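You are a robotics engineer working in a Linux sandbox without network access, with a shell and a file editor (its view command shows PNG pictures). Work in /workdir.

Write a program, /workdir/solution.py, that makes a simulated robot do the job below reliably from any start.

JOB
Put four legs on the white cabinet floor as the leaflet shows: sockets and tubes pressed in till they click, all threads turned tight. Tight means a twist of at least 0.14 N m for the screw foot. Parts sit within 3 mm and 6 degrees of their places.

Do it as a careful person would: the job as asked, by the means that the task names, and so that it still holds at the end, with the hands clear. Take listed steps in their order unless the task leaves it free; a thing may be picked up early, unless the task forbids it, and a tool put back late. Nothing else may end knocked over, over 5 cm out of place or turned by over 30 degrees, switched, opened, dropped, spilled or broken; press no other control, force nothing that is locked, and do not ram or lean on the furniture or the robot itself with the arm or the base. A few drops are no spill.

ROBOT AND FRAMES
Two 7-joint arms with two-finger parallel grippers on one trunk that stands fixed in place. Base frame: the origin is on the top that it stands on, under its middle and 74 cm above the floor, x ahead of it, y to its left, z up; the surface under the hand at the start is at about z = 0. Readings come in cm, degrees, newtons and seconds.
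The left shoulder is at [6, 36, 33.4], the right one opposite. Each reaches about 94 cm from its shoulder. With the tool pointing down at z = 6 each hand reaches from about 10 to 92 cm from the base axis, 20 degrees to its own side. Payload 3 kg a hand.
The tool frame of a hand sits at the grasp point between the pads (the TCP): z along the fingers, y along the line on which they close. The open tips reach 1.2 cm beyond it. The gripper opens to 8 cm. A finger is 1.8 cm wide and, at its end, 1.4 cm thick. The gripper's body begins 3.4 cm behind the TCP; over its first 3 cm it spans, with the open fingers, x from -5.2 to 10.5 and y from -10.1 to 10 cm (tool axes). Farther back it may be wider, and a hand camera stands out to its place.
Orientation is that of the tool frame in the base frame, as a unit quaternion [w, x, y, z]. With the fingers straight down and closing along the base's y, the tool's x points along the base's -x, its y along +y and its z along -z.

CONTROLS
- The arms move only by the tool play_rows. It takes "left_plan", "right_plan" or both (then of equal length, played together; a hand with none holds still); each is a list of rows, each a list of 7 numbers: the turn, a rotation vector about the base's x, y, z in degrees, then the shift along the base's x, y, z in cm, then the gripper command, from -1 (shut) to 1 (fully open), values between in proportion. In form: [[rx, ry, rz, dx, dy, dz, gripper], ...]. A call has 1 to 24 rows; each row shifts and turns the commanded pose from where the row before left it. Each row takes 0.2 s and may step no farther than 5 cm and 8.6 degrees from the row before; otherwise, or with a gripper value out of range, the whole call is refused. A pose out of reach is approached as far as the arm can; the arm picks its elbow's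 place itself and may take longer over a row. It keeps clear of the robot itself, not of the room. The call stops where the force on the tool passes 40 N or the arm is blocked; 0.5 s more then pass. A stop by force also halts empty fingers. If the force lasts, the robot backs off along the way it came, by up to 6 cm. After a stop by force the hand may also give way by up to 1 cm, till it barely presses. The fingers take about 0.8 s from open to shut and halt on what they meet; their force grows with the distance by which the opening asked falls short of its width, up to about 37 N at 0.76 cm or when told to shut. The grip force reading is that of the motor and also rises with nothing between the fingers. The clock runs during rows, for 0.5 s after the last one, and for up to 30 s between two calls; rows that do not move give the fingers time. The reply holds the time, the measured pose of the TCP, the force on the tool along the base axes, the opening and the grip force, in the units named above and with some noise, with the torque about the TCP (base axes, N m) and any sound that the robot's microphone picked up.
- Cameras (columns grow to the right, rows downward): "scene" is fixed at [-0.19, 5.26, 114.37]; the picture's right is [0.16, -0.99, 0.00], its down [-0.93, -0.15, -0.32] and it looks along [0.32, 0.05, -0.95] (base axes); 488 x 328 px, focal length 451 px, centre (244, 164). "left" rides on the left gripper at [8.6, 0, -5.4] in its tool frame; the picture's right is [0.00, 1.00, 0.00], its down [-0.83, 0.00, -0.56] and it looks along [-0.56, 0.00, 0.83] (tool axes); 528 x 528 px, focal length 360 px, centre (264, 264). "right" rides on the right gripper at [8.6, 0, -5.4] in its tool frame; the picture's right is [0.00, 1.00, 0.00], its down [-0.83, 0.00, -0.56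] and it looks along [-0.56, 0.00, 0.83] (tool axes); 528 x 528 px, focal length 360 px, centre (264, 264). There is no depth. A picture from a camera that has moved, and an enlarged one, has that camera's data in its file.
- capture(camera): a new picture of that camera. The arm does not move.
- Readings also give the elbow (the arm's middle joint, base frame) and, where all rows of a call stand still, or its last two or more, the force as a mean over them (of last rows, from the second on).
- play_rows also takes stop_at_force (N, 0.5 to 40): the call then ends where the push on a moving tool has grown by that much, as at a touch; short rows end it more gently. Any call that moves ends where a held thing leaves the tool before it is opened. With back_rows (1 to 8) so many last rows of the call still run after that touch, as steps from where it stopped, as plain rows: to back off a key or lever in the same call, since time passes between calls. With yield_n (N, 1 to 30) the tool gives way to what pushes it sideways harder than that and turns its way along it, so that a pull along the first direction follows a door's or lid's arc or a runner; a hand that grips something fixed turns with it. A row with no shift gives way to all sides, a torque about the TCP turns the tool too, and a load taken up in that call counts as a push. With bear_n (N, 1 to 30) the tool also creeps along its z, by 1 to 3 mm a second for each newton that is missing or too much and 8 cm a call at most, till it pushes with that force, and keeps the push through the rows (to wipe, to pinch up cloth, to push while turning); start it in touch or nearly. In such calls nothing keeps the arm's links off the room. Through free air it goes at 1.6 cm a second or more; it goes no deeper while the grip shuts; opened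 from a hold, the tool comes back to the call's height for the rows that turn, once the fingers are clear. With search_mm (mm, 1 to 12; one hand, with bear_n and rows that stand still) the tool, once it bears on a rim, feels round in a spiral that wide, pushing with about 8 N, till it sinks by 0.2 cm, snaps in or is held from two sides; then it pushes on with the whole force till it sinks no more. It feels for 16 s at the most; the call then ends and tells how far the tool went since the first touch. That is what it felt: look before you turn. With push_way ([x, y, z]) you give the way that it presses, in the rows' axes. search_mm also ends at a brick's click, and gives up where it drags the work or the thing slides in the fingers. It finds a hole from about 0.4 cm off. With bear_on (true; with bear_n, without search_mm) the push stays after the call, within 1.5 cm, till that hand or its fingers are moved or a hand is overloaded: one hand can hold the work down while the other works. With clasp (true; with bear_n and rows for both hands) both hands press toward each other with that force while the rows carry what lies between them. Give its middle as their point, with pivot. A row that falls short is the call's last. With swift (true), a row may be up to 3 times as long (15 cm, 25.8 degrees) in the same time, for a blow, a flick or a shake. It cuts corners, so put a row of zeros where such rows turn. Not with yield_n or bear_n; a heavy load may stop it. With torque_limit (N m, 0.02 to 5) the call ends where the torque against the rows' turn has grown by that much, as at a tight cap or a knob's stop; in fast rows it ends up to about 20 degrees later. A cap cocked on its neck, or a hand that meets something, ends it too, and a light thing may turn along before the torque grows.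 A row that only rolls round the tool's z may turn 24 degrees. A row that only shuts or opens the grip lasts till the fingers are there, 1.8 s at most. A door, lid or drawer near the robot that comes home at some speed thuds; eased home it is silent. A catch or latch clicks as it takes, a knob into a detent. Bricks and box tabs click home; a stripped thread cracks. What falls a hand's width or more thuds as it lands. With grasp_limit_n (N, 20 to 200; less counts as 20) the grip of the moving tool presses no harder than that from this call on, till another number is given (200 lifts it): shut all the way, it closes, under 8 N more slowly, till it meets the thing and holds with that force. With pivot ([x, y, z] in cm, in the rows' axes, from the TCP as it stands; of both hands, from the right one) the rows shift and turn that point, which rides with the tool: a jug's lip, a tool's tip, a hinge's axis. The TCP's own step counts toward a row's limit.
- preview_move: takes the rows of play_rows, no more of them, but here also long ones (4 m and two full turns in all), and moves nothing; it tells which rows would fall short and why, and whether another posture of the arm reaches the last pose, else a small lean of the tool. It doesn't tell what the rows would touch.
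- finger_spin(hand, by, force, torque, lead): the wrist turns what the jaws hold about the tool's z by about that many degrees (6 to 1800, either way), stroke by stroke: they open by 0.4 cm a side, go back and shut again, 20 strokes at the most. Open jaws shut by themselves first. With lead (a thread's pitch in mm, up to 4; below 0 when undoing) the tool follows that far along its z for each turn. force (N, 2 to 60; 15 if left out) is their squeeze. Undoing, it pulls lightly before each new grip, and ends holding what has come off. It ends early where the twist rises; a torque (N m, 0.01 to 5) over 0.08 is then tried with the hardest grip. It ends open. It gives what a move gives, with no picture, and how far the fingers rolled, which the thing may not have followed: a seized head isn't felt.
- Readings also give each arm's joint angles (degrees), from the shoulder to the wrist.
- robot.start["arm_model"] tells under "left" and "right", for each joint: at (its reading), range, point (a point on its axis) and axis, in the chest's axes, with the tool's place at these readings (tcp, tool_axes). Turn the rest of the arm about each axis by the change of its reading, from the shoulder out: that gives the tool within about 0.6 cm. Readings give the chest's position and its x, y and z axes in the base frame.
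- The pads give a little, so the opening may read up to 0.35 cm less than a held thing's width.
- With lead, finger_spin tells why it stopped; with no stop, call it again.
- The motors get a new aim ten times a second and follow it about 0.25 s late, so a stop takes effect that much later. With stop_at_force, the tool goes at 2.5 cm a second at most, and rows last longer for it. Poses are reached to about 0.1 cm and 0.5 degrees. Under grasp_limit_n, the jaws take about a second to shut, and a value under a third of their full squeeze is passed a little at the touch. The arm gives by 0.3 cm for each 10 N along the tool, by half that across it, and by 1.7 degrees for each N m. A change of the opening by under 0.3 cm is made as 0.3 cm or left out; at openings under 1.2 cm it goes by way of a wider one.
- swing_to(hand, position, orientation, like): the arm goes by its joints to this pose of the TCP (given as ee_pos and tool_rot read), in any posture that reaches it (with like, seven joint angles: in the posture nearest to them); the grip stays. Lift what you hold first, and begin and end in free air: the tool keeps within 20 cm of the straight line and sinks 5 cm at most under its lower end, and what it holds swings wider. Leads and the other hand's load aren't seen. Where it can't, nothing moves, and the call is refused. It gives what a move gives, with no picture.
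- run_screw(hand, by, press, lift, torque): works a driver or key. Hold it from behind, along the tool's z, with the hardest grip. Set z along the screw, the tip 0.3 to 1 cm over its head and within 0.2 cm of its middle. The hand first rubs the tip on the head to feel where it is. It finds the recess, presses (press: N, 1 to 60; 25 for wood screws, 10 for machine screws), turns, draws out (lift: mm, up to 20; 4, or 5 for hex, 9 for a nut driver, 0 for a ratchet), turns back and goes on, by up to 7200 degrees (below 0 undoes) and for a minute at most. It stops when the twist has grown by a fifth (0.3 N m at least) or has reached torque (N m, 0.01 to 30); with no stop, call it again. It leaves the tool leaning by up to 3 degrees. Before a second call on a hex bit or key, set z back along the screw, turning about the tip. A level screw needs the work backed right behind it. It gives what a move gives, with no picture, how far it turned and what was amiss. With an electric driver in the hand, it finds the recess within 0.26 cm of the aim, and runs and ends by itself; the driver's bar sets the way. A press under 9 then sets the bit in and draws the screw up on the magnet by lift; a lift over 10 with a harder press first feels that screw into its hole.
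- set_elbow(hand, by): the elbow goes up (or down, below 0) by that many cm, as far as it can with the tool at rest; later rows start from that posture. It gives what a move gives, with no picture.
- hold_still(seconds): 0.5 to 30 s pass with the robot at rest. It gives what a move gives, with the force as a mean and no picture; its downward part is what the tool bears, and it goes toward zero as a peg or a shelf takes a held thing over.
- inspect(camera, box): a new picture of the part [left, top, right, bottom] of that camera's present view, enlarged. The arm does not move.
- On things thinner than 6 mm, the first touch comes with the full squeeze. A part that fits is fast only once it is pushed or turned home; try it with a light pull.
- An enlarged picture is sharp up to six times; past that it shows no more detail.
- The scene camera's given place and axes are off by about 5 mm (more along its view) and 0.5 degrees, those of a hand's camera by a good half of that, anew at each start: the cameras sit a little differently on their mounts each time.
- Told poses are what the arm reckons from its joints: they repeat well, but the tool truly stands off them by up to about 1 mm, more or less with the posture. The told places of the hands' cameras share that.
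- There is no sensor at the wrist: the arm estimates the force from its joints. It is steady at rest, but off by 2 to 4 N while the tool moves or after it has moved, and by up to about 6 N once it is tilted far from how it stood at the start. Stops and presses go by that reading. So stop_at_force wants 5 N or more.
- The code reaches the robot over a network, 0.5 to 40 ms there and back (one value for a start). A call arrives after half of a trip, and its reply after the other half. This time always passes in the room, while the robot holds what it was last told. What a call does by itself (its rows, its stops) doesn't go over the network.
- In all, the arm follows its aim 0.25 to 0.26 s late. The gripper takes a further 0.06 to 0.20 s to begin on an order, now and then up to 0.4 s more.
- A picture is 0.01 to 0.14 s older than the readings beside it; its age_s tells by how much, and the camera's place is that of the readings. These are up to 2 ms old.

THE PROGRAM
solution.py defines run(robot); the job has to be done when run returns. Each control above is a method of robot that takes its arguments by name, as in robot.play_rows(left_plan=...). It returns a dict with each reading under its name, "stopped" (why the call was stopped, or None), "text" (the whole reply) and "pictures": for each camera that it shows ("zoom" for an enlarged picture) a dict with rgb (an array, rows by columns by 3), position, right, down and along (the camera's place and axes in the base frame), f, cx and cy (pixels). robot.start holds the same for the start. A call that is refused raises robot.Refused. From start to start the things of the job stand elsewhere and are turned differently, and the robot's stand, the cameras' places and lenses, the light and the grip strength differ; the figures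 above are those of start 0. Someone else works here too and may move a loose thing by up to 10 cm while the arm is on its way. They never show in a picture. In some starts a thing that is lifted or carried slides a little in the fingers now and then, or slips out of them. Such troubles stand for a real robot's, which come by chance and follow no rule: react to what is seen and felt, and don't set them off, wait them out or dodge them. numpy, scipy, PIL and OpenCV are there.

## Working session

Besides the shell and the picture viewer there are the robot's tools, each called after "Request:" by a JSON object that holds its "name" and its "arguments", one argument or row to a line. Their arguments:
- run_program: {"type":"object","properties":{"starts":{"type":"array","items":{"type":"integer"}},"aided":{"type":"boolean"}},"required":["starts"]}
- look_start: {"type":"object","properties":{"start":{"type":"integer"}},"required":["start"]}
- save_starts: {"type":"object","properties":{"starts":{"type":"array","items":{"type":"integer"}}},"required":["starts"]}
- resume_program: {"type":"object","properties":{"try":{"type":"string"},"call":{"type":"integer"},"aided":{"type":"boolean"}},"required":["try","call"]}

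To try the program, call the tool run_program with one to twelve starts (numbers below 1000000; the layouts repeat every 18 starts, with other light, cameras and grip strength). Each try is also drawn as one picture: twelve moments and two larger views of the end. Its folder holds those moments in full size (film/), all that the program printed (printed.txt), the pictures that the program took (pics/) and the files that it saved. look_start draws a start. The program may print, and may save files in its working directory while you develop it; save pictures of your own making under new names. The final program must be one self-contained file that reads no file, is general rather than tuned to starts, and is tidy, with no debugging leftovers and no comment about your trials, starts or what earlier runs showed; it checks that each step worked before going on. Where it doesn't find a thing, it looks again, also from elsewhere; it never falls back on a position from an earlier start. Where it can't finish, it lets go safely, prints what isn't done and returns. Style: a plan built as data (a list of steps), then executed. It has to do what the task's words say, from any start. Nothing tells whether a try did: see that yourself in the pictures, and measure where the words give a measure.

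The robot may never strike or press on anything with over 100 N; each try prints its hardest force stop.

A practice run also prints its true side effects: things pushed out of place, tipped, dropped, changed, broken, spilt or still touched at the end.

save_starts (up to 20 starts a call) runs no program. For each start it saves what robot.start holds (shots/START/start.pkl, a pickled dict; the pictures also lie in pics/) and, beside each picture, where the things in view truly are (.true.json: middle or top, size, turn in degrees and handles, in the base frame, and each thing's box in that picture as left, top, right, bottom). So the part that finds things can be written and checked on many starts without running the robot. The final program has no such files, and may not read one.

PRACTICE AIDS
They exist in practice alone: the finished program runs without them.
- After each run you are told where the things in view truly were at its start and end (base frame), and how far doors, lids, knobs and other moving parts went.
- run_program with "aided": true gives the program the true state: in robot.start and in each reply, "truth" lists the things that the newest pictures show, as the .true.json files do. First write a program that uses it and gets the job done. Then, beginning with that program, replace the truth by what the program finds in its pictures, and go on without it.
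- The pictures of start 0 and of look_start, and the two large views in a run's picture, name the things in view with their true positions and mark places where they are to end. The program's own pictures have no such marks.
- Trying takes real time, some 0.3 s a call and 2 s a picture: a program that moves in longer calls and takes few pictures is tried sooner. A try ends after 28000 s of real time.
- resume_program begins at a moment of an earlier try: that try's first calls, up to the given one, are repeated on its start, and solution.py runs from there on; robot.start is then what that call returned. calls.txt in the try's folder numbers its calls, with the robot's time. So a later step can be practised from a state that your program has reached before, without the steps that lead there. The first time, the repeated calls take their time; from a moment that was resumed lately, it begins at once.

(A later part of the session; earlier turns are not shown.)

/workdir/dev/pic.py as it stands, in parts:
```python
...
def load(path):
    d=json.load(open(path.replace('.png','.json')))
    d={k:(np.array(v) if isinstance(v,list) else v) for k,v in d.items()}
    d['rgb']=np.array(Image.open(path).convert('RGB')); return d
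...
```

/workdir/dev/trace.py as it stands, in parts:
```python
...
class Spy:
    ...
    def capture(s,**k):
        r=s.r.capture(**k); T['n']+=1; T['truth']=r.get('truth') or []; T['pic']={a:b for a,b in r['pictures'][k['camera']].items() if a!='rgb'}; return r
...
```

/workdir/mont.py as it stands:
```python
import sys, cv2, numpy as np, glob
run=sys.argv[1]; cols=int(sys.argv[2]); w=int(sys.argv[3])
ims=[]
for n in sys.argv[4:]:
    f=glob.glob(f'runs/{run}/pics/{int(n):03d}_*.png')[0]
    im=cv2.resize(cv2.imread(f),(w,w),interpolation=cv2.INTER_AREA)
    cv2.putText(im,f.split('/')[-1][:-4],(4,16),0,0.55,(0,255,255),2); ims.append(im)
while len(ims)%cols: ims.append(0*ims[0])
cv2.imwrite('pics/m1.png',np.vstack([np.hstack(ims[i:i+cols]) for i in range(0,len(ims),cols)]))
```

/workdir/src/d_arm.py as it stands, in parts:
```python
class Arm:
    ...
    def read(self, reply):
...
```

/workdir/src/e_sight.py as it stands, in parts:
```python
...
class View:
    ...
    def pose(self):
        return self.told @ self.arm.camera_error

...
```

```bash
cd /workdir && python mont.py 063_start281 3 440 442 447 514 524 529 549 && python - <<'E'
import json,glob
for n in (438,442,447,514,524,529,549,557):
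  for f in glob.glob('runs/063_start281/pics/%d_*.json'%n):
    d=json.load(open(f)); print(f.split('/')[-1],d['position'],d['along'])
E
```

```text
442_left.json [-1.31, -12.99, 24.39] [0.1702, 0.2935, -0.9407]
447_left.json [8.98, -2.79, 18.32] [-0.1644, 0.0919, -0.9821]
514_right.json [14.26, -8.75, 20.95] [-0.6185, -0.0027, -0.7858]
524_right.json [-7.94, -21.61, 20.9] [0.3058, 0.5353, -0.7874]
529_right.json [-2.68, -9.67, 17.0] [-0.0407, -0.0507, -0.9979]
549_right.json [60.0, -49.21, 8.27] [-0.0035, 0.9975, 0.0693]
557_right.json [50.79, -10.45, 49.3] [0.0509, 0.0092, -0.9987]
```

View /workdir/pics/m1.png

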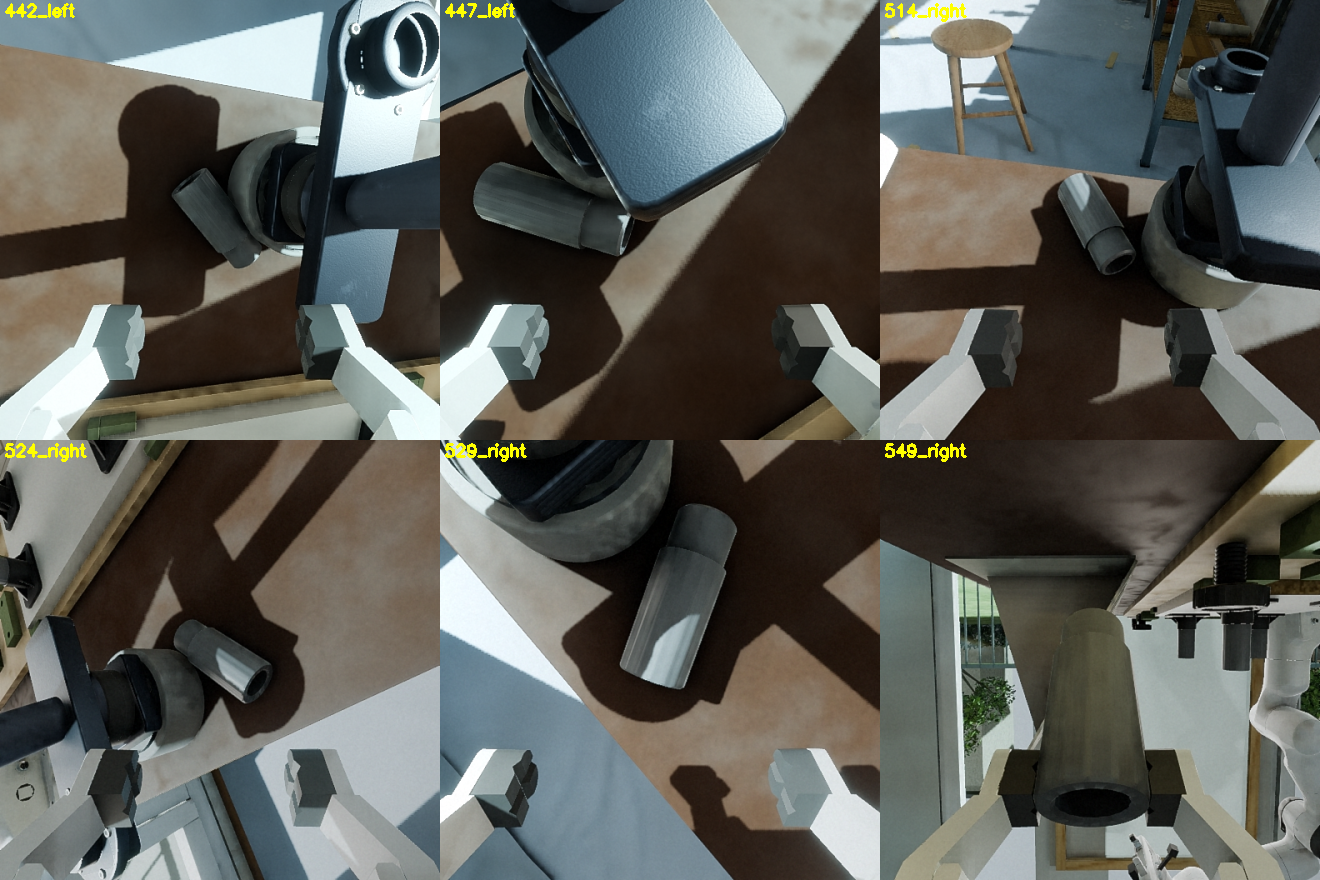

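```bash
cd /workdir && cat > solution.py <<'E'
import pickle
def run(robot):
    print(robot.start['text'])
    pickle.dump({k:v for k,v in robot.start.items() if k!='pictures'},open('st.pkl','wb'))
    robot.capture(camera='scene'); robot.capture(camera='right')
E
```

```text
(no output)
```

Request:
{"name": "resume_program", "arguments": {
  "try": "063_start281",
  "call": 494,
  "aided": true
}}

```text
start 281: the program ran to its end; ended at 878 s after 2 calls; force stops 4, the hardest at 44 N; side effects: plinth tube3 is still touched; picture: runs/064_start281/film.png
truly, at the start (base frame, cm): leg socket middle [28.0, 26.5, 3.8], turned -90.0 degrees; leg socket middle [28.0, 37.0, 3.8], turned -90.0 degrees; leg socket middle [36.0, -41.7, 2.8], turned 42.0 degrees; leg socket middle [24.3, -35.5, 3.8], turned -143.0 degrees; leg tube middle [38.0, 26.5, 5.6], turned -90.0 degrees; leg tube middle [27.2, 45.3, 3.2], turned -170.0 degrees; leg tube middle [19.6, -20.2, 3.2], turned 116.0 degrees; leg tube middle [50.3, -48.2, 1.7], turned 107.0 degrees; screw foot middle [47.8, 32.9, 3.8], turned -146.0 degrees; screw foot middle [47.3, 54.7, 2.3], turned 173.0 degrees; screw foot middle [49.9, -26.9, 3.8], turned 22.0 degrees; screw foot middle [42.1, -30.8, 3.8], turned 93.0 degrees; leg leaflet middle [65.1, 2.4, 13.3], turned -89.0 degrees; cabinet floor middle [33.7, 2.0, 2.4], turned -90.0 degrees; leg kit board middle [35.5, 2.0, 1.8], turned -90.0 degrees
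truly, at the end (base frame, cm): leg socket middle [41.6, -9.4, 4.3], turned -90.0 degrees; leg socket middle [26.5, 13.5, 4.3], turned -90.0 degrees; leg socket middle [41.5, 13.6, 4.3], turned 90.0 degrees; leg socket middle [26.6, -9.5, 4.3], turned 91.0 degrees; leg tube middle [41.6, -9.4, 8.3], turned -120.0 degrees; leg tube middle [26.5, 13.5, 8.3], turned -44.0 degrees; leg tube middle [52.4, -34.9, 12.4], turned -57.0 degrees; leg tube middle [41.5, 13.6, 8.3], turned 98.0 degrees; screw foot middle [47.9, 33.0, 3.8], turned -146.0 degrees; screw foot middle [47.3, 54.7, 2.3], turned 173.0 degrees; screw foot middle [50.2, -26.8, 3.8], turned 22.0 degrees; screw foot middle [42.4, -30.7, 3.8], turned 93.0 degrees; leg leaflet middle [65.1, 2.4, 13.3], turned -89.0 degrees; leg kit board middle [35.8, 2.0, 1.8], turned -90.0 degrees; cabinet floor middle [34.0, 2.1, 2.4], turned -90.0 degrees
time: 878.2
left_ee_pos: [48.99, 35.89, 70.75]
left_tool_rot: [0.276, 0.0, 0.961, 0.001]
left_ft_force: [-0.9, 1.2, -0.1]
left_wrist_torque: [-0.15, -0.02, -0.33]
left_opening: 7.96
left_grasp_force: 0.1
left_joint angles: [0.3, -32.0, 0.0, 105.1, -0.2, 75.0, 0.1]
left_elbow: [-3.81, 36.01, 64.6]
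right_ee_pos: [52.43, -35.7, 15.95]
right_tool_rot: [-0.142, 0.79, -0.576, -0.156]
right_ft_force: [-1.1, 0.8, -0.5]
right_wrist_torque: [-0.03, 0.06, -0.24]
right_opening: 3.29
right_grasp_force: 43.7
right_joint angles: [-83.0, 26.9, 75.3, 139.5, -4.6, 41.7, -111.6]
right_elbow: [15.89, -51.1, 60.6]
chest position: [-0.01, 0.01, 33.42]
chest axes: [[1.0, -0.0001, 0.0], [0.0001, 1.0, 0.0], [0.0, 0.0, 1.0]]
stops so far: 4, the hardest at 44 N
```

Request:
{"name": "resume_program", "arguments": {
  "try": "063_start281",
  "call": 499,
  "aided": true
}}

```text
start 281: the program ran to its end; ended at 884 s after 2 calls; force stops 1, the hardest at 40 N; side effects: plinth tube3 is still touched; picture: runs/065_start281/film.png
truly, at the start (base frame, cm): leg socket middle [28.0, 26.5, 3.8], turned -90.0 degrees; leg socket middle [28.0, 37.0, 3.8], turned -90.0 degrees; leg socket middle [36.0, -41.7, 2.8], turned 42.0 degrees; leg socket middle [24.3, -35.5, 3.8], turned -143.0 degrees; leg tube middle [38.0, 26.5, 5.6], turned -90.0 degrees; leg tube middle [27.2, 45.3, 3.2], turned -170.0 degrees; leg tube middle [19.6, -20.2, 3.2], turned 116.0 degrees; leg tube middle [50.3, -48.2, 1.7], turned 107.0 degrees; screw foot middle [47.8, 32.9, 3.8], turned -146.0 degrees; screw foot middle [47.3, 54.7, 2.3], turned 173.0 degrees; screw foot middle [49.9, -26.9, 3.8], turned 22.0 degrees; screw foot middle [42.1, -30.8, 3.8], turned 93.0 degrees; leg leaflet middle [65.1, 2.4, 13.3], turned -89.0 degrees; cabinet floor middle [33.7, 2.0, 2.4], turned -90.0 degrees; leg kit board middle [35.5, 2.0, 1.8], turned -90.0 degrees
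truly, at the end (base frame, cm): leg socket middle [41.6, -9.4, 4.3], turned -90.0 degrees; leg socket middle [26.5, 13.5, 4.3], turned -90.0 degrees; leg socket middle [41.5, 13.6, 4.3], turned 90.0 degrees; leg socket middle [26.6, -9.5, 4.3], turned 91.0 degrees; leg tube middle [41.6, -9.4, 8.3], turned -120.0 degrees; leg tube middle [26.5, 13.5, 8.3], turned -44.0 degrees; leg tube middle [57.2, -41.7, 4.3], turned -6.0 degrees; leg tube middle [41.5, 13.6, 8.3], turned 98.0 degrees; screw foot middle [47.9, 33.0, 3.8], turned -146.0 degrees; screw foot middle [47.3, 54.7, 2.3], turned 173.0 degrees; screw foot middle [50.2, -26.8, 3.8], turned 22.0 degrees; screw foot middle [42.4, -30.7, 3.8], turned 93.0 degrees
time: 884.3
left_ee_pos: [48.96, 35.94, 70.76]
left_tool_rot: [0.276, 0.0, 0.961, 0.001]
left_ft_force: [-0.6, 0.7, 0.3]
left_wrist_torque: [-0.14, -0.01, -0.27]
left_opening: 7.96
left_grasp_force: 0.1
left_joint angles: [0.3, -32.1, -0.1, 105.1, -0.2, 75.0, 0.1]
left_elbow: [-3.81, 36.11, 64.6]
right_ee_pos: [58.15, -42.18, 7.82]
right_tool_rot: [-0.006, 0.983, -0.18, 0.018]
right_ft_force: [-2.3, -0.6, 6.2]
right_wrist_torque: [0.05, -0.01, -0.04]
right_opening: 3.31
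right_grasp_force: 43.7
right_joint angles: [-35.4, 24.8, 25.8, 132.5, -23.9, 24.8, -149.4]
right_elbow: [24.39, -44.6, 59.0]
chest position: [-0.02, 0.02, 33.42]
chest axes: [[1.0, 0.0, 0.0001], [0.0, 1.0, -0.0001], [-0.0001, 0.0001, 1.0]]
stops so far: 5, the hardest at 44 N
stopped (right hand): the force on the tool passed its limit at 40 N (the readings are from after the stop); the commanded pose is now the measured one
```

Request:
{"name": "resume_program", "arguments": {
  "try": "063_start281",
  "call": 487,
  "aided": true
}}

```text
start 281: the program ran to its end; ended at 847 s after 2 calls; force stops 3, the hardest at 43 N; side effects: plinth tube3 is still touched; picture: runs/066_start281/film.png
truly, at the start (base frame, cm): leg socket middle [28.0, 26.5, 3.8], turned -90.0 degrees; leg socket middle [28.0, 37.0, 3.8], turned -90.0 degrees; leg socket middle [36.0, -41.7, 2.8], turned 42.0 degrees; leg socket middle [24.3, -35.5, 3.8], turned -143.0 degrees; leg tube middle [38.0, 26.5, 5.6], turned -90.0 degrees; leg tube middle [27.2, 45.3, 3.2], turned -170.0 degrees; leg tube middle [19.6, -20.2, 3.2], turned 116.0 degrees; leg tube middle [50.3, -48.2, 1.7], turned 107.0 degrees; screw foot middle [47.8, 32.9, 3.8], turned -146.0 degrees; screw foot middle [47.3, 54.7, 2.3], turned 173.0 degrees; screw foot middle [49.9, -26.9, 3.8], turned 22.0 degrees; screw foot middle [42.1, -30.8, 3.8], turned 93.0 degrees; leg leaflet middle [65.1, 2.4, 13.3], turned -89.0 degrees; cabinet floor middle [33.7, 2.0, 2.4], turned -90.0 degrees; leg kit board middle [35.5, 2.0, 1.8], turned -90.0 degrees
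truly, at the end (base frame, cm): leg socket middle [41.2, -9.5, 4.3], turned -90.0 degrees; leg socket middle [26.2, 13.5, 4.3], turned -90.0 degrees; leg socket middle [41.2, 13.5, 4.3], turned 90.0 degrees; leg socket middle [26.2, -9.5, 4.3], turned 90.0 degrees; leg tube middle [41.2, -9.5, 8.3], turned -120.0 degrees; leg tube middle [26.2, 13.5, 8.3], turned -44.0 degrees; leg tube middle [-1.5, -8.4, 6.2], turned 72.0 degrees; leg tube middle [41.2, 13.5, 8.3], turned 98.0 degrees; screw foot middle [47.8, 32.9, 3.8], turned -146.0 degrees; screw foot middle [47.3, 54.7, 2.3], turned 173.0 degrees; screw foot middle [49.9, -26.9, 3.8], turned 22.0 degrees; screw foot middle [42.1, -30.8, 3.8], turned 93.0 degrees; cabinet floor middle [33.7, 2.0, 2.4], turned -90.0 degrees; leg kit board middle [35.5, 2.0, 1.8], turned -90.0 degrees
time: 847.3
left_ee_pos: [48.99, 35.9, 70.76]
left_tool_rot: [0.276, 0.0, 0.961, 0.001]
left_ft_force: [-1.4, -0.4, -0.2]
left_wrist_torque: [0.04, -0.16, -0.22]
left_opening: 7.96
left_grasp_force: 0.1
left_joint angles: [0.3, -32.0, 0.0, 105.1, -0.2, 74.9, 0.1]
left_elbow: [-3.81, 36.11, 64.6]
right_ee_pos: [-3.3, -10.6, 8.88]
right_tool_rot: [-0.113, 0.875, 0.411, 0.229]
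right_ft_force: [-0.3, -1.9, -3.4]
right_wrist_torque: [-0.02, 0.14, -0.17]
right_opening: 3.27
right_grasp_force: 43.7
right_joint angles: [28.4, -38.0, 94.8, 159.5, -131.7, -12.4, 30.0]
right_elbow: [-15.51, -38.3, 57.9]
right joints allow a turn about the tool's z of: [30.0, -270.0]
chest position: [-0.01, 0.01, 33.42]
chest axes: [[1.0, 0.0, 0.0], [0.0, 1.0, 0.0], [0.0, 0.0, 1.0]]
stops so far: 3, the hardest at 43 N
```

Request:
{"name": "resume_program", "arguments": {
  "try": "063_start281",
  "call": 490,
  "aided": true
}}

```text
start 281: the program ran to its end; ended at 868 s after 2 calls; force stops 1, the hardest at 44 N; side effects: plinth tube3 is still touched; picture: runs/067_start281/film.png
truly, at the start (base frame, cm): leg socket middle [28.0, 26.5, 3.8], turned -90.0 degrees; leg socket middle [28.0, 37.0, 3.8], turned -90.0 degrees; leg socket middle [36.0, -41.7, 2.8], turned 42.0 degrees; leg socket middle [24.3, -35.5, 3.8], turned -143.0 degrees; leg tube middle [38.0, 26.5, 5.6], turned -90.0 degrees; leg tube middle [27.2, 45.3, 3.2], turned -170.0 degrees; leg tube middle [19.6, -20.2, 3.2], turned 116.0 degrees; leg tube middle [50.3, -48.2, 1.7], turned 107.0 degrees; screw foot middle [47.8, 32.9, 3.8], turned -146.0 degrees; screw foot middle [47.3, 54.7, 2.3], turned 173.0 degrees; screw foot middle [49.9, -26.9, 3.8], turned 22.0 degrees; screw foot middle [42.1, -30.8, 3.8], turned 93.0 degrees; leg leaflet middle [65.1, 2.4, 13.3], turned -89.0 degrees; cabinet floor middle [33.7, 2.0, 2.4], turned -90.0 degrees; leg kit board middle [35.5, 2.0, 1.8], turned -90.0 degrees
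truly, at the end (base frame, cm): leg socket middle [41.6, -9.4, 4.3], turned -90.0 degrees; leg socket middle [26.5, 13.5, 4.3], turned -90.0 degrees; leg socket middle [41.5, 13.6, 4.3], turned 90.0 degrees; leg socket middle [26.6, -9.5, 4.3], turned 91.0 degrees; leg tube middle [41.6, -9.4, 8.3], turned -120.0 degrees; leg tube middle [26.5, 13.5, 8.3], turned -44.0 degrees; leg tube middle [17.2, -11.5, 5.5], turned 87.0 degrees; leg tube middle [41.5, 13.6, 8.3], turned 98.0 degrees; screw foot middle [47.9, 33.0, 3.8], turned -146.0 degrees; screw foot middle [47.3, 54.7, 2.3], turned 173.0 degrees; screw foot middle [50.2, -26.8, 3.8], turned 22.0 degrees; screw foot middle [42.4, -30.7, 3.8], turned 93.0 degrees; cabinet floor middle [34.0, 2.1, 2.4], turned -90.0 degrees; leg kit board middle [35.8, 2.0, 1.8], turned -90.0 degrees
time: 867.6
left_ee_pos: [49.0, 35.91, 70.75]
left_tool_rot: [0.276, 0.0, 0.961, 0.001]
left_ft_force: [-0.9, 0.5, -0.1]
left_wrist_torque: [-0.11, -0.05, -0.22]
left_opening: 7.96
left_grasp_force: 0.1
left_joint angles: [0.3, -32.0, -0.1, 105.1, -0.2, 74.9, 0.1]
left_elbow: [-3.71, 36.11, 64.6]
right_ee_pos: [14.49, -12.8, 7.56]
right_tool_rot: [0.096, 0.806, 0.443, 0.382]
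right_ft_force: [-6.1, -0.5, 1.5]
right_wrist_torque: [0.13, 0.11, 0.05]
right_opening: 3.31
right_grasp_force: 43.6
right_joint angles: [3.4, -57.0, 106.7, 160.7, -134.7, -11.6, 13.0]
right_elbow: [-22.21, -29.8, 48.6]
chest position: [-0.01, 0.02, 33.42]
chest axes: [[1.0, -0.0001, 0.0001], [0.0001, 1.0, 0.0], [-0.0001, 0.0, 1.0]]
stops so far: 4, the hardest at 44 N
stopped (right hand): the force on the tool passed its limit at 44 N (the readings are from after the stop); the commanded pose is now the measured one
```

```bash
cd /workdir && cp solution_063.py solution.py && md5sum solution.py && cat src/b_kit.py && sed -n 1,165p src/c_body.py
```

```text
291ff94b4bf9cb99c9ed46da5fbfa9d9  solution.py


# --------------------------------------------------------------------------------------------
# The kit
# --------------------------------------------------------------------------------------------

EDGE_SPACING = 0.3


@dataclass(eq=False)
class Kind:
    """The shape of a part. Its origin is its middle; z points up once it is fitted."""
    name: str
    solids: list
    mouths: list = field(default_factory=list)      # (radius, z) of rims round its hollows
    bore: float = 0.0       # radius of a hole right through it
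    ribs: list = field(default_factory=list)        # in the fingers' way, but hard to see
    grips: list = field(default_factory=list)       # (width, x, z, cost) where the pads may hold it
    pinches: list = field(default_factory=list)     # (width, z, radius) for holding it end to end
    rests: tuple = ()       # tilts about its x at which it lies still on a flat top
    round: bool = True      # it fits at any turn about its z; else at two, half a turn apart
    dark: bool = True       # its colour tells it from what it lies on
    snaps: bool = True      # it clicks as it goes home
    seat: float = 0.0       # height of its middle over the floor's top when it is home
    entry: float = 0.0      # it meets the mouth of its place this far above home
    loose: float = 0.0      # and slides in without force until this far above home
    push: float = 0.0       # N with which the hand bears on it as it goes in

    def __post_init__(self):
        self.points = np.concatenate([solid.rims(1.0) for solid in self.solids])
        self.edges = [edges_of(solid) for solid in self.solids]
        for radius, z in self.mouths:
            self.edges.append(edges_of(cylinder(radius, (z - 0.01, z)))[:, -1:])


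def edges_of(solid):
    """Rings round a solid from end to end, as points and the normals of its side there."""
    ring, normals = solid.outline(EDGE_SPACING)
    heights = np.linspace(-1, 1, int(2 * solid.half[2] / EDGE_SPACING) + 2) * solid.half[2]
    order = np.argsort(np.arctan2(ring[:, 1], ring[:, 0]))
    points = ring[order] + heights[:, None, None] * UP + solid.pose[:3, 3]
    return np.stack(np.broadcast_arrays(points, normals[order]))


def socket_rib(angle):
    sloping = pose(rotation=turn(UP, angle)) @ pose((2.2, 0, 0), turn(Y, 50.0))
    return box((-1.1, 1.1), (-0.15, 0.15), (-0.4, 0.4)).moved(sloping)


SOCKET = Kind('socket',
              [box((-4.16, 4.16), (-2.65, 2.65), (-1.05, -0.59), 0.8), cylinder(1.95, (-0.59, 2.0)),
               cylinder(0.46, (-2.07, -1.07), x=3.2), cylinder(0.46, (-2.07, -1.07), x=-3.2)],
              mouths=[(1.5, 2.0)], ribs=[socket_rib(a) for a in (25.0, -25.0, 155.0, -155.0)],
              grips=[(3.9, 0, 0.9, 0), (3.9, 0, 1.4, 0.4), (3.9, 0, 1.8, 1.5),
                     (5.3, 0, -0.8, 2), (0.9, 3.2, -2.25, 3), (0.9, -3.2, -2.25, 3)],
              pinches=[(3.05, 0.5, 1.7)], rests=(0, 25, 104, 180), round=False,
              seat=1.07, entry=1.0, loose=0.12, push=30)
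TUBE = Kind('tube', [cylinder(1.72, (-1.92, 4.05)), cylinder(1.5, (-4.04, -1.92))],
            mouths=[(1.08, 4.06), (1.0, -4.0)], bore=1.08,
            grips=[(3.4, 0, z, abs(z - 1) / 5) for z in (-1, 0, 1, 2, 3.1)] + [(3.0, 0, -3.2, 1)],
            rests=(0, 90, 180), seat=5.0, entry=2.1, loose=0.12, push=30)
FOOT = Kind('foot', [cylinder(2.52, (0.86, 2.25)), cylinder(1.02, (-2.21, 0.86))],
            mouths=[(2.0, 2.26)],
            grips=[(5.1, 0, 1.5, 0), (2.0, 0, -0.7, 0.3), (2.0, 0, -1.4, 0.8)],
            rests=(0, 64, 90, 180), snaps=False, seat=8.42, entry=2.85, loose=1.2, push=9)
KINDS = (SOCKET, TUBE, FOOT)
THREAD_PITCH = 0.3
TIGHTENING_TORQUE = 0.35    # N m: over the 0.14 asked for by more than the reading's doubt

LEAFLET = Kind('leaflet', [
    box((-0.1, 0.1), (-21, 21), (-28.2, 0)).moved(pose((0, 0, 26.5), turn(Y, lean)))
    for lean in (20.0, -20.0)] + [box((-9.7, 9.7), (-21, 21), (-0.1, 0.2))])

# The floor's frame has its origin in the middle of its top face.
BOARD_HEIGHT, FLOOR_HEIGHT = 1.5, 3.3
LEGS = {'far right': np.array([7.5, -11.5, 0]), 'far left': np.array([7.5, 11.5, 0]),
        'near left': np.array([-7.5, 11.5, 0]), 'near right': np.array([-7.5, -11.5, 0])}
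LEG_PLACES = np.array(list(LEGS.values()))
HOLES = np.concatenate([LEG_PLACES - 3.2 * X, LEG_PLACES + 3.2 * X])
HOLE_RADIUS = 0.48
FLOOR = box((-13.2, 13.2), (-16.5, 16.5), (-9, 0))
BOARD = box((-14.7, 18.3), (-43, 43), (-9, BOARD_HEIGHT - FLOOR_HEIGHT))
HOLDERS = [box((x - long / 2, x + long / 2), (y - wide / 2, y + wide / 2), (-1.8, top))
           for x, long, wide, top in [(-5.7, 9, 4.2, -0.5), (4.3, 4.6, 4.6, -0.6),
                                      (13, 4.2, 4.2, 0.2)]
           for y in (-35, -24.5, 24.5, 35)]
BRACKETS = [box((x * 10.2, x * 14.2), (y * 13.5, y * 17.5), (-1.8, -0.7))
            for x in (-1, 1) for y in (-1, 1)]


@dataclass(eq=False)
class Part:
    """One piece of the kit, where it is thought to be."""
    kind: Kind
    pose: np.ndarray
    fitted: bool = False    # it stands in its place on the floor
    quality: float = 0.0    # how well the pictures bear out its pose
    layings: int = 0        # how often it has been laid down in the open

    @property
    def middle(self):
        return self.pose[:3, 3]

    @property
    def tip(self):
        """The middle of the end that goes in first."""
        return self.middle + self.kind.points[:, 2].min() * self.pose[:3, 2]

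    def solids(self):
        return [solid.moved(self.pose) for solid in self.kind.solids + self.kind.ribs]

# --------------------------------------------------------------------------------------------
# The robot's body
# --------------------------------------------------------------------------------------------

TABLE = box((-200, 200), (-200, 200), (-50, 0))
CAMERA_POST = [cylinder(4.8, (0, 9)), box((-12.7, 7.4), (-2.7, 2.7), (8.8, 11.3)),
               cylinder(1.8, (0, 105)).moved(pose((-0.3, 0, 11), turn(Y, -12.7)))]
CAMERA_MOUNT = pose((8.6, 0, -5.4), np.array([Y, unit(np.array([-0.827, 0, -0.562])),
                                              unit(np.array([-0.562, 0, 0.827]))]).T)
HOUSING = box((-2.1, 2.1), (-10.1, 10.1), (-11, -3.4))
PLUG = box((-5.2, -2.9), (-1.7, 1.7), (-8.3, -4.5))
CAMERA = box((-1.5, 1.5), (-1.2, 1.2), (-2.4, 0)).moved(CAMERA_MOUNT)
PALM = np.concatenate([HOUSING.skin(2.3), PLUG.skin(2.0), CAMERA.skin(1.6),
                       np.linspace((3, 0, -9), (8, 0, -7), 4)])
FINGERTIP = np.array([(x * (0.9 if z < 1.1 else 0.55), y, z) for x in (-1, -0.5, 0, 0.5, 1)
                      for y in (0, 0.7, 1.4) for z in (1.2, 0.85, 0.15, -0.6)])
FINGER_SHANK = np.array([(x, y, z) for x in (-1.1, 0, 1.1) for y, z in (
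    (1.8, -1.4), (2.4, -2.4), (2.4, -3.3), (1.1, -1.5), (0.9, -2.4))])
HAND_OUTLINE = np.concatenate([HOUSING.skin(5.1), PLUG.rims(), CAMERA.rims(),
                               np.linspace((0, -5.4, 1), (0, 5.4, 1), 5)])
HAND_BALLS = np.array([(0, y, -7, 4.2) for y in np.linspace(-7.5, 7.5, 5)]
                      + [(0, y, -1, 2.6) for y in np.linspace(-4.5, 4.5, 4)]
                      + [(-3.5, 0, -6.4, 3), (5, 0, -8, 2.5), (9.2, 0, -6.6, 2.5)])
PAD_MIDDLE = 0.3            # how far the pads' middle lies beyond the TCP
EMPTY_OPENING = 0.4         # no part is as thin as this


def finger_solids(opening):
    return [solid for side in (-1, 1) for solid in (
        box((-0.95, 0.95), side * (opening / 2 + np.array([0, 1.5])), (-0.7, 1.25)),
        box((-1.15, 1.15), side * (opening / 2 + np.array([0.6, 2.0])), (-1.6, -0.6)),
        box((-1.2, 1.2), side * (opening / 2 + np.array([0.9, 2.6])), (-3.5, -1.6)))]


def finger_points(opening):
    """Points on both fingers in the tool frame, for one opening or for many."""
    outward = np.multiply.outer(opening, Y / 2)[..., None, :]
    finger = np.concatenate([FINGERTIP, FINGER_SHANK]) + outward
    return np.concatenate([finger, finger * [1, -1, 1]], axis=-2)


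def base_solids(shoulder):
    """The fixed foot of an arm."""
    solids = [cylinder(7.5, (0, 6)), cylinder(6.6, (6, 14)), box((-15.5, 1), (-9.6, 9.6), (0, 1.5)),
              box((-15.5, 0), (-8.4, 8.4), (0, 5)), box((-15.5, 0), (-7.2, 7.2), (0, 11))]
    return [solid.moved(pose(shoulder * [1, 1, 0])) for solid in solids]


class Chain:
    """Kinematics and bulk of one arm."""

    # Its balls: up to the elbow, up to the wrist, from the shoulder on, from the wrist on.
    TRUNK, LIMB, MOVING, WRIST = slice(17), slice(26), slice(8, None), slice(26, None)

    def __init__(self, model, chest):
        self.low, self.high = np.array(model['range']).T
        self.axes, self.points = unit(np.array(model['axis'])), np.array(model['point']) + chest
        rotation = Rotation.from_matrix(np.array(model['tool_axes']).T).as_matrix()
        self.tool = pose(np.array(model['tcp']) + chest, rotation)
        self.tool, self.points, axes = self.forward(-np.array(model['at']))
        self.axes = np.round(axes)
        self.shoulder = self.points[1]
        self.side = np.sign(self.shoulder[1])

    def forward(self, joints):
        """The tool's pose, and a point on each joint's axis with that axis."""
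        rotation, shift, points, axes = np.eye(3), np.zeros(joints.shape[:-1] + (3,)), [], []
        for index, (point, axis) in enumerate(zip(self.points, self.axes)):
            points.append(rotation @ point + shift)
            rotation = rotation @ turn(axis, joints[..., index])
            axes.append(rotation @ axis)
            shift = points[-1] - rotation @ point
        return pose(shift, rotation) @ self.tool, np.stack(points, -2), np.stack(axes, -2)

    def margin(self, joints):
        return np.minimum(joints - self.low, self.high - joints)

    def postures(self, tools, step=8.0, least_margin=5.0):
        """Joint angles that reach each tool pose, and the index of the pose that each reaches.

        With the last joint given, the wrist's place fixes the elbow's angle, and the forearm
        has to stand at a right angle to the sixth axis: that leaves four closed-form answers.
        """
        spins = np.arange(self.low[6] + least_margin + 1, self.high[6] - least_margin, step)
        which, last = combine(np.arange(len(tools)), spins)
        hand = tools[which] @ np.linalg.inv(self.tool)
        link6 = hand[:, :3, :3] @ turn(self.axes[6], -last)
        flange = place_points(hand, self.points[6:])[:, 0]
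        span = flange + link6 @ (self.points[5] - self.points[6]) - self.shoulder
        upper, lower = self.points[3] - self.shoulder, self.points[5] - self.points[3]
        cosine = ((np.sum(span ** 2, 1) - upper @ upper - lower @ lower)
                  / (2 * length(upper) * length(lower)))
        elbow = np.degrees(np.arccos(np.clip(cosine, -1, 1))) + angle_between(upper, lower)
        bend = turn(self.axes[3], elbow)
        rest_span, rest_forearm = upper + bend @ lower, bend @ UP
        sixth = link6 @ self.axes[5]
        frame = frame_from(span, sixth)
        along = np.sum(unit(rest_span) * rest_forearm, 1)
        across = -along * np.sum(sixth * frame[..., 0], 1) / np.sum(sixth * frame[..., 1], 1)
        aside = 1 - along ** 2 - across ** 2
        found = []
        for sign, lean in itertools.product((1, -1), repeat=2):
            local = np.stack([along, across, sign * np.sqrt(np.maximum(aside, 0))], 1)
            forearm = np.einsum('nij,nj->ni', frame, local)
            arm = frame_from(span, forearm) @ np.swapaxes(frame_from(rest_span, rest_forearm), 1, 2)
            wrist = np.swapaxes(arm @ bend, 1, 2) @ link6
            joints = np.degrees(np.stack([
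                np.arctan2(lean * arm[:, 1, 2], lean * arm[:, 0, 2]),
                lean * np.arccos(np.clip(arm[:, 2, 2], -1, 1)),
                np.arctan2(lean * arm[:, 2, 1], -lean * arm[:, 2, 0]), np.zeros(len(arm)),
                np.arctan2(-wrist[:, 0, 1], wrist[:, 1, 1]),
                np.arctan2(-wrist[:, 2, 0], wrist[:, 2, 2]), np.zeros(len(arm))], 1))
            joints *= self.axes.sum(1)
            joints[:, 3], joints[:, 6] = elbow, last
            good = (np.abs(cosine) < 1) & (aside > 0) & (self.margin(joints).min(1) > least_margin)
            found.append((joints[good], which[good]))
        return [np.concatenate(column) for column in zip(*found)]

    def jacobian(self, joints):
        tool, points, axes = self.forward(joints)
        levers = np.cross(axes, tool[..., None, :3, 3] - points) / 40
        return tool, np.swapaxes(np.concatenate([levers, axes], -1), -1, -2)

    def follow(self, joints, goals, steps=6):
        """The postures that straight rows lead through, and how far they end from the goals."""
        start = self.forward(joints)[0]
        shift, rotation = difference(start, goals)
        path = []
        for share in np.minimum(np.arange(1, steps + 2) / steps, 1):
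            turned = Rotation.from_rotvec(share * rotation, degrees=True).as_matrix()
            tool, jacobian = self.jacobian(joints)
            aim = pose(start[:, :3, 3] + share * shift, turned @ start[:, :3, :3])
            to_go = difference(tool, aim)
            error = np.concatenate([to_go[0] / 40, np.radians(to_go[1])], 1)[..., None]
            flipped = np.swapaxes(jacobian, 1, 2)
            change = flipped @ np.linalg.solve(jacobian @ flipped + 1e-4 * np.eye(6), error)
            joints = joints + np.degrees(change[..., 0])
            path.append(joints)
        return np.stack(path, 1), length(difference(self.forward(joints)[0], goals)[0])

    def balls(self, joints):
        """The tool's pose, and centres and radii of balls that cover the links."""
        tool, points, axes = self.forward(joints)
        shoulder, upper_end, elbow, wrist = (points[..., i, :] for i in (1, 2, 3, 5))
        forearm = axes[..., 4, :] * self.axes[4, 2]
        plate = -self.side * axes[..., 5, :] * self.axes[5, 1]
        tcp, sideways, ahead = (tool[..., :3, i] for i in (3, 1, 2))
        links = [
            (shoulder - 18 * UP, shoulder - 5 * UP, 5.8, 4),
            (shoulder - 7 * axes[..., 1, :], shoulder + 7 * axes[..., 1, :], 6.2, 4),
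            (0.8 * shoulder + 0.2 * upper_end, 0.25 * shoulder + 0.75 * upper_end, 6.3, 5),
            (elbow - 5.5 * axes[..., 3, :], elbow + 5.5 * axes[..., 3, :], 6.2, 4),
            (wrist - 33 * forearm, wrist - 22 * forearm, 6.2, 3),
            (wrist - 19 * forearm + 3 * plate, wrist - 4 * forearm + 8 * plate, 5.0, 6),
            (wrist - plate, wrist + 7.5 * plate, 5.6, 3),
            (tcp - 24.5 * ahead, tcp - 13 * ahead, 4.9, 4),
            (tcp - 12.5 * ahead - 7.5 * sideways, tcp - 12.5 * ahead + 7.5 * sideways, 2.4, 6)]
        starts, ends, radii, counts = zip(*links)
        centres = [np.linspace(*link, axis=-2) for link in zip(starts, ends, counts)]
        return tool, np.concatenate(centres, -2), np.repeat(radii, counts)

    def apart(self, joints, other_joints):
        """How far the links stand from each other in two postures, at the most."""
        return length(self.balls(joints)[1] - self.balls(other_joints)[1]).max()
```

```bash
cd /workdir && cat > t_281.py <<'E'
exec(open('dev/replay.py').read())
np.set_printoptions(suppress=True,precision=2,linewidth=200)
for run,mid in (('066',(-1.5,-8.4,6.2)),('067',(17.2,-11.5,5.5)),('064',(52.4,-34.9,12.4)),('065',(57.2,-41.7,4.3))):
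    s=pickle.load(open(f'runs/{run}_start281/st.pkl','rb'))
    w,x,y,z=s['right_tool_rot']; T=pose(s['right_ee_pos'],Rotation.from_quat([x,y,z,w]).as_matrix())
    ts=[t for t in s.get('truth',[]) if 'tube' in t['name'] and np.linalg.norm(np.array(t['centre'])-mid)<1]
    print(run,'tube middle in tool',(np.array(mid)-T[:3,3])@T[:3,:3],'tool z',T[:3,2],ts)
E
OMP_NUM_THREADS=1 python t_281.py; cat src/g_grasps.py
```

```text
066 tube middle in tool [1.15 0.01 3.73] tool z [ 0.31  0.39 -0.87] [{'name': 'leg tube', 'centre': [-1.5, -8.4, 6.2], 'size': [3.4, 3.4, 8.2], 'yaw': 72.0, 'tilt': 43, 'foot_top_z': [1.7, 10.6]}]
067 tube middle in tool [ 0.79 -0.05  3.56] tool z [ 0.7   0.18 -0.69] [{'name': 'leg tube', 'centre': [17.2, -11.5, 5.5], 'size': [3.4, 3.4, 8.2], 'yaw': 87.0, 'tilt': 53, 'foot_top_z': [1.1, 9.9]}]
064 tube middle in tool [ 0.75 -0.05  3.56] tool z [-0.08  0.4  -0.91] [{'name': 'leg tube', 'centre': [52.4, -34.9, 12.4], 'size': [3.4, 3.4, 8.2], 'yaw': -57.0, 'tilt': 16, 'foot_top_z': [7.8, 17.0]}]
065 tube middle in tool [-1.17 -0.05  3.48] tool z [ 0.04  0.01 -1.  ] [{'name': 'leg tube', 'centre': [57.2, -41.7, 4.3], 'size': [3.4, 3.4, 8.2], 'yaw': -6.0, 'tilt': 18, 'foot_top_z': [-0.3, 8.9]}]


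# --------------------------------------------------------------------------------------------
# Choosing how to take a part and how to put it down
# --------------------------------------------------------------------------------------------

STAND_OFF = 7.0     # the hand comes and goes along its fingers from this far
LIFT = 7.0
SHOVE = 7.0
LET_GO = 1.6        # how much wider than a part the fingers open to let it go
LEAST_ROOM, AMPLE_ROOM = 0.15, 0.8
SPINS = np.arange(0.0, 360, 15)


@dataclass
class Grasp:
    """One way for an arm to take a part."""
    arm: Arm
    part: Part
    tool: np.ndarray        # the tool's pose in the part's frame as the fingers shut
    hold: np.ndarray        # the part's pose in the tool frame once they have shut
    width: float
    opening: float
    posture: np.ndarray     # the joints at the stand-off
    cost: float
    fitting: bool           # the part can go straight to its place; else it is laid down anew
    stroke: np.ndarray = None   # if the fingers are shut, the shift by which they shove the part


def backed_off(tools, distance):
    return shifted(tools, -distance * tools[..., :3, 2])


def hand_room(solids, tools, openings):
    """Room round the fingers at each tool pose; the palm is to keep further off than they."""
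    room, openings = np.zeros(len(tools)), np.broadcast_to(openings, len(tools))
    for batch in np.array_split(np.arange(len(tools)), len(tools) // 2000 + 1):
        fingers = place_points(tools[batch], finger_points(openings[batch]))
        room[batch] = clearance(solids, fingers, reach=2).min(-1)
        free = batch[room[batch] > 0]
        palm = clearance(solids, place_points(tools[free], PALM), reach=3).min(-1)
        room[free] = np.minimum(room[free], palm / 1.5 - 0.2)
    return room


def slant_cost(directions):
    return (angle_between(directions, -UP) / 55) ** 2


def approach_cost(solids, tools, openings):
    """A cost for coming in to each tool pose at a slant or through a tight gap."""
    openings, room = np.broadcast_to(openings, len(tools)), np.full(len(tools), AMPLE_ROOM)
    for back, spare in ((0, 0), (1.2, 0), (2.6, 0), (4.5, 0), (STAND_OFF, 0.7)):
        free = room > LEAST_ROOM
        gaps = hand_room(solids, backed_off(tools[free], back), openings[free])
        room[free] = np.minimum(room[free], gaps - spare)
    cost = 6 * (AMPLE_ROOM - room) ** 2 + slant_cost(tools[:, :3, 2])
    return np.where(room > LEAST_ROOM, cost, np.inf)


def repeat_cost(space, tools):
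    """A cost for tool poses that have been tried in vain before."""
    return sum(3 * (np.linalg.norm((tools - miss)[:, :3] * [4, 0, 4, 1], axis=(1, 2)) < 2.5)
               for miss in space.misses)


@functools.cache
def grips_on(kind):
    """Tool poses in a part's frame that put the pads on either side of its axis, or on its ends.

    With each come the hold that it gives, its width and cost, and a number that it shares
    with the grips that give the same hold. Where there is no room to reach well past the axis,
    the ends of the pads will do.
    """
    found = []
    for (width, x, z, cost), (short, extra), pitch in itertools.product(
            kind.grips, ((0, 0), (0.5, 1.5), (0.9, 5)), np.arange(-165.0, 181, 15)):
        if short and not 40 < abs(pitch) < 140:
            continue
        rotations = tool_rotation(SPINS, pitch)
        tools = pose((x, 0, z) - (PAD_MIDDLE + short) * rotations[..., 2], rotations)
        first = len(found)
        for tool in tools[hand_room(kind.solids + kind.ribs, tools, width + 0.3) > 0.1]:
            hold = np.linalg.inv(tools[0] if kind.round else tool)
            found.append((tool, hold, width, cost + extra, first if kind.round else len(found)))
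    for (width, z, radius), roll in itertools.product(kind.pinches, (90.0, -90.0)):
        rotations = tool_rotation(SPINS, 0.0, roll)
        tools = pose(z * UP - (PAD_MIDDLE + radius) * rotations[..., 2], rotations)
        for tool in tools[hand_room(kind.solids + kind.ribs, tools, width + 0.3) > 0.1]:
            found.append((tool, np.linalg.inv(tool), width, 3, len(found)))
    return [np.array(column) for column in zip(*found)]


def spun_level(part):
    """A round part's pose, turned about its own axis till its y lies level."""
    axis = part.pose[:3, 2]
    return pose(part.middle, frame_from(axis, X if abs(axis[2]) > 0.98 else UP)[:, [1, 2, 0]])


def homes(space, kind, leg):
    """The poses in which a part sits right in a leg."""
    return space.floor @ pose(leg + kind.seat * UP, turn(UP, SPINS if kind.round else [0.0, 180.0]))


def open_spots(space, arm, part):
    """A few level spots with room round them, well in from the bench's edges, and their costs."""
    board = space.furniture[1]
    spots = level_grid((15, 80), (-70, 70), -3, 3).reshape(-1, 3)
    from_edge, inland = board.distance(spots), -space.bench.distance(spots - 20 * UP)
    spots[:, 2] = np.where(from_edge < 0, BOARD_HEIGHT, 0)
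    others = [solid for solid in space.obstacles(but=part) if solid not in (TABLE, board)]
    room = clearance(others, spots + UP, reach=12)
    reach = length((spots - arm.chain.shoulder)[:, :2])
    costs = (np.abs(reach - 52) / 15 + (12 - room) / 4 + np.maximum(0, 8 - from_edge) / 8
             + length(spots - part.middle) / 80 + space.random.random(len(spots)) / 3)
    costs[(np.abs(from_edge) < 4.5) | (room < 5.5) | (inland < 10)] = np.inf
    chosen = []
    while len(chosen) < 3 and np.isfinite(costs.min()):
        chosen.append((spots[np.argmin(costs)], costs.min()))
        costs[length(spots - chosen[-1][0]) < 8] = np.inf
    return chosen


def resting_places(space, arm, part):
    """Poses for laying a part down in the open, and their costs.

    It is best laid as nearly upright as may be, with room for a hand beyond its top. Once it
    lies in the open, laying it down no more upright than it was gains little.
    """
    kind, poses, costs = part.kind, [], []
    for (spot, cost), tilt in itertools.product(open_spots(space, arm, part), kind.rests):
        in_vain = 8 * part.layings * (tilt > tilt_of(part.pose) - 15)
        for yaw, way in itertools.product(SPINS[::2], (1, -1) if tilt % 180 else (1,)):
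            rotation = turn(UP, yaw) @ turn(Y if kind.round else X, way * tilt)
            poses.append(pose(spot - (kind.points @ rotation[2]).min() * UP, rotation))
            costs.append(cost + tilt / 30 + in_vain)
    poses = np.reshape(poses, (-1, 4, 4))
    beyond = poses[:, :3, 3] + 14 * (poses[:, :3, 2] + UP)
    return poses, costs + (12 - clearance(space.obstacles(but=part), beyond, reach=12)) / 4


def plan_release(space, arm, part, hold, width, targets, costs=0.0):
    """The best way to bring a held part down onto one of some poses and to draw back from it.

    The answer is the cost, that pose, and the joints for waiting above it; or None.
    """
    tools = targets @ np.linalg.inv(hold)
    steep = tools[:, 2, 2] < 0.1
    costs = np.broadcast_to(costs, len(tools))[steep]
    targets, tools, solids = targets[steep], tools[steep], space.obstacles(but=part)
    costs = costs + approach_cost(solids, tools, width + LET_GO)
    above = shifted(tools, (part.kind.entry + 3.5) * UP)
    free = np.isfinite(costs)
    free[free] = hand_room(solids, above[free], width) > 1
    found = space.best_posture(arm, above[free], costs[free],
                               [tools[free], backed_off(tools[free], STAND_OFF)])
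    return found and (found[0], targets[free][found[1]], found[2][0])


def release_estimate(kind, holds, targets, costs):
    """For each hold, about what it costs to put the part down with the palm above the ground."""
    costs = np.broadcast_to(costs, len(targets))
    order = np.argsort(costs)
    order = order[np.unique(np.round(targets[order, 2, :3], 2) + 0.0, axis=0, return_index=True)[1]]
    tools = pose(rotation=targets[order, None, :3, :3]) @ np.linalg.inv(holds)
    ground = (targets[order, 2, :3] @ kind.points.T).min(1)
    heights = (tools[..., 2, :3] @ PALM[::2].T).min(-1) + tools[..., 2, 3] - ground[:, None]
    total = slant_cost(tools[..., :3, 2]) + costs[order, None]
    return total.min(0, where=(heights > 0.5) & (tools[..., 2, 2] < 0.1), initial=np.inf)


def plan_grasp(space, arm, part, targets, target_costs=0.0, skews=(0,), fitting=True):
    """The best grasp by which an arm can take a part and bring it to one of some poses, or None.

    A skewed grasp meets a lying tube askew and lets the fingers turn it square as they shut.
    For fitting, the fingers have to be clear of the end that goes in.
    """
    if part.kind.round:
        part.pose = spun_level(part)
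    grips, holds, widths, costs, rows = grips_on(part.kind)
    onward = release_estimate(part.kind, holds, targets, target_costs)
    usable = np.isfinite(onward) & (grips[:, :3, 2] @ part.pose[2, :3] < -0.2)
    if fitting:
        usable &= (widths == part.kind.grips[0][0]) & (costs < 5)
    which, skew, spare = combine(np.flatnonzero(usable), skews, [2.2, 1.0])
    tools, angle = part.pose @ grips[which], np.radians(np.abs(skew))
    tools[:, :3, :3] = turn(UP, skew) @ tools[:, :3, :3]
    openings = np.minimum((widths[which] + 1.8 * np.sin(angle)) / np.cos(angle) + spare, 8)
    total = (costs[which] + onward[which] + np.abs(skew) / 10
             + approach_cost(space.obstacles(), tools, openings) + repeat_cost(space, tools))
    free = np.isfinite(total)
    lifted = shifted(tools[free], LIFT / 2 * UP)
    room = hand_room(space.obstacles(but=part), lifted, widths[which[free]])
    total[free] += np.where(room > 0.3, 0, np.inf)
    best, tried = None, 0
    while tried < (4 if best else 24) and np.isfinite(total).any():
        tried += 1
        free = np.argsort(total)[:min(120, np.isfinite(total).sum())]
        found = space.best_posture(arm, backed_off(tools[free], STAND_OFF), total[free],
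                                   [tools[free], shifted(tools[free], LIFT * UP)])
        if not found:
            total[free] = np.inf
            continue
        index = free[found[1]]
        grip = which[index]
        total[rows[which] == rows[grip]] = np.inf
        release = plan_release(space, arm, part, holds[grip], widths[grip], targets, target_costs)
        cost = found[0] - onward[grip] + release[0] if release else np.inf
        if cost < (best.cost if best else np.inf):
            best = Grasp(arm, part, np.linalg.inv(part.pose) @ tools[index], holds[grip],
                         widths[grip], openings[index], found[2][0], cost, fitting)
    return best


def ways_into_the_open(space, part):
    """Level directions in which a part can slide to more room, their costs, and the ground's z."""
    points = place_points(part.pose, np.concatenate(
        [part.kind.points * [1, 1, share] for share in (1, 0.3, -0.3)]))
    ground, ways = points[:, 2].min(), turn(UP, SPINS) @ X
    others = [solid for solid in space.obstacles(but=part) if solid.high[2] > ground + 0.5]
    strokes = ways * np.linspace(0, SHOVE, 8)[:, None, None]
    gaps = clearance(others, points + strokes[:, :, None]).min(2)
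    ends = part.middle + strokes[[0, -1]]
    before, after = clearance(others, ends, reach=5) + clearance(others, ends + 10 * UP, reach=14)
    rolls_off = np.maximum(0, 5 + space.bench.distance(part.middle + 25 * ways - 20 * UP))
    good = (gaps.min(0) > np.minimum(gaps[0], 0) - 0.15) & (after > before)
    return ways[good], (14 - after / 2 + rolls_off / 2)[good], ground


def plan_shove(space, arm, part):
    """The best way for an arm to push a part into the open with its fingers shut, or None."""
    ways, costs, ground = ways_into_the_open(space, part)
    if not len(ways):
        return None
    which, aside, height, yaw, pitch = combine(
        np.argsort(costs)[:10], (-2.5, 0, 2.5), (1.7, 2.6, 3.4), SPINS[::2], (-20.0, 0, 25, 45, 60))
    ways, tips = ways[which], finger_points(0.0)[::2]
    tools = pose(part.middle * [1, 1, 0] + aside[:, None] * np.cross(UP, ways) - 9 * ways
                 + (ground + height)[:, None] * UP, tool_rotation(yaw, pitch))
    for _ in range(6):
        gaps = clearance(part.solids(), place_points(tools, tips)).min(1)
        tools = shifted(tools, (gaps[:, None] - 0.4) * ways)
    meets = clearance(part.solids(), place_points(shifted(tools, 2 * ways), tips)).min(1) < -0.35
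    tools, strokes = tools[meets], SHOVE * ways[meets]
    total = ((costs[which] + np.abs(aside) / 2)[meets]
             + approach_cost(space.obstacles(), tools, 0.0) + repeat_cost(space, tools))
    for share in (0.15, 0.35, 0.65, 1):
        free = np.isfinite(total)
        under_way = shifted(tools, share * strokes)[free]
        total[free] += approach_cost(space.obstacles(but=part), under_way, 0.0) / 4
    free = np.argsort(total)[:min(400, np.isfinite(total).sum())]
    tools, strokes, ends = tools[free], strokes[free], shifted(tools, strokes)[free]
    found = space.best_posture(arm, backed_off(tools, STAND_OFF), total[free],
                               [tools, ends, backed_off(ends, STAND_OFF)])
    return found and Grasp(arm, part, np.linalg.inv(part.pose) @ tools[found[1]], None, 0.0, 0.0,
                           found[2][0], found[0], False, strokes[found[1]])
```

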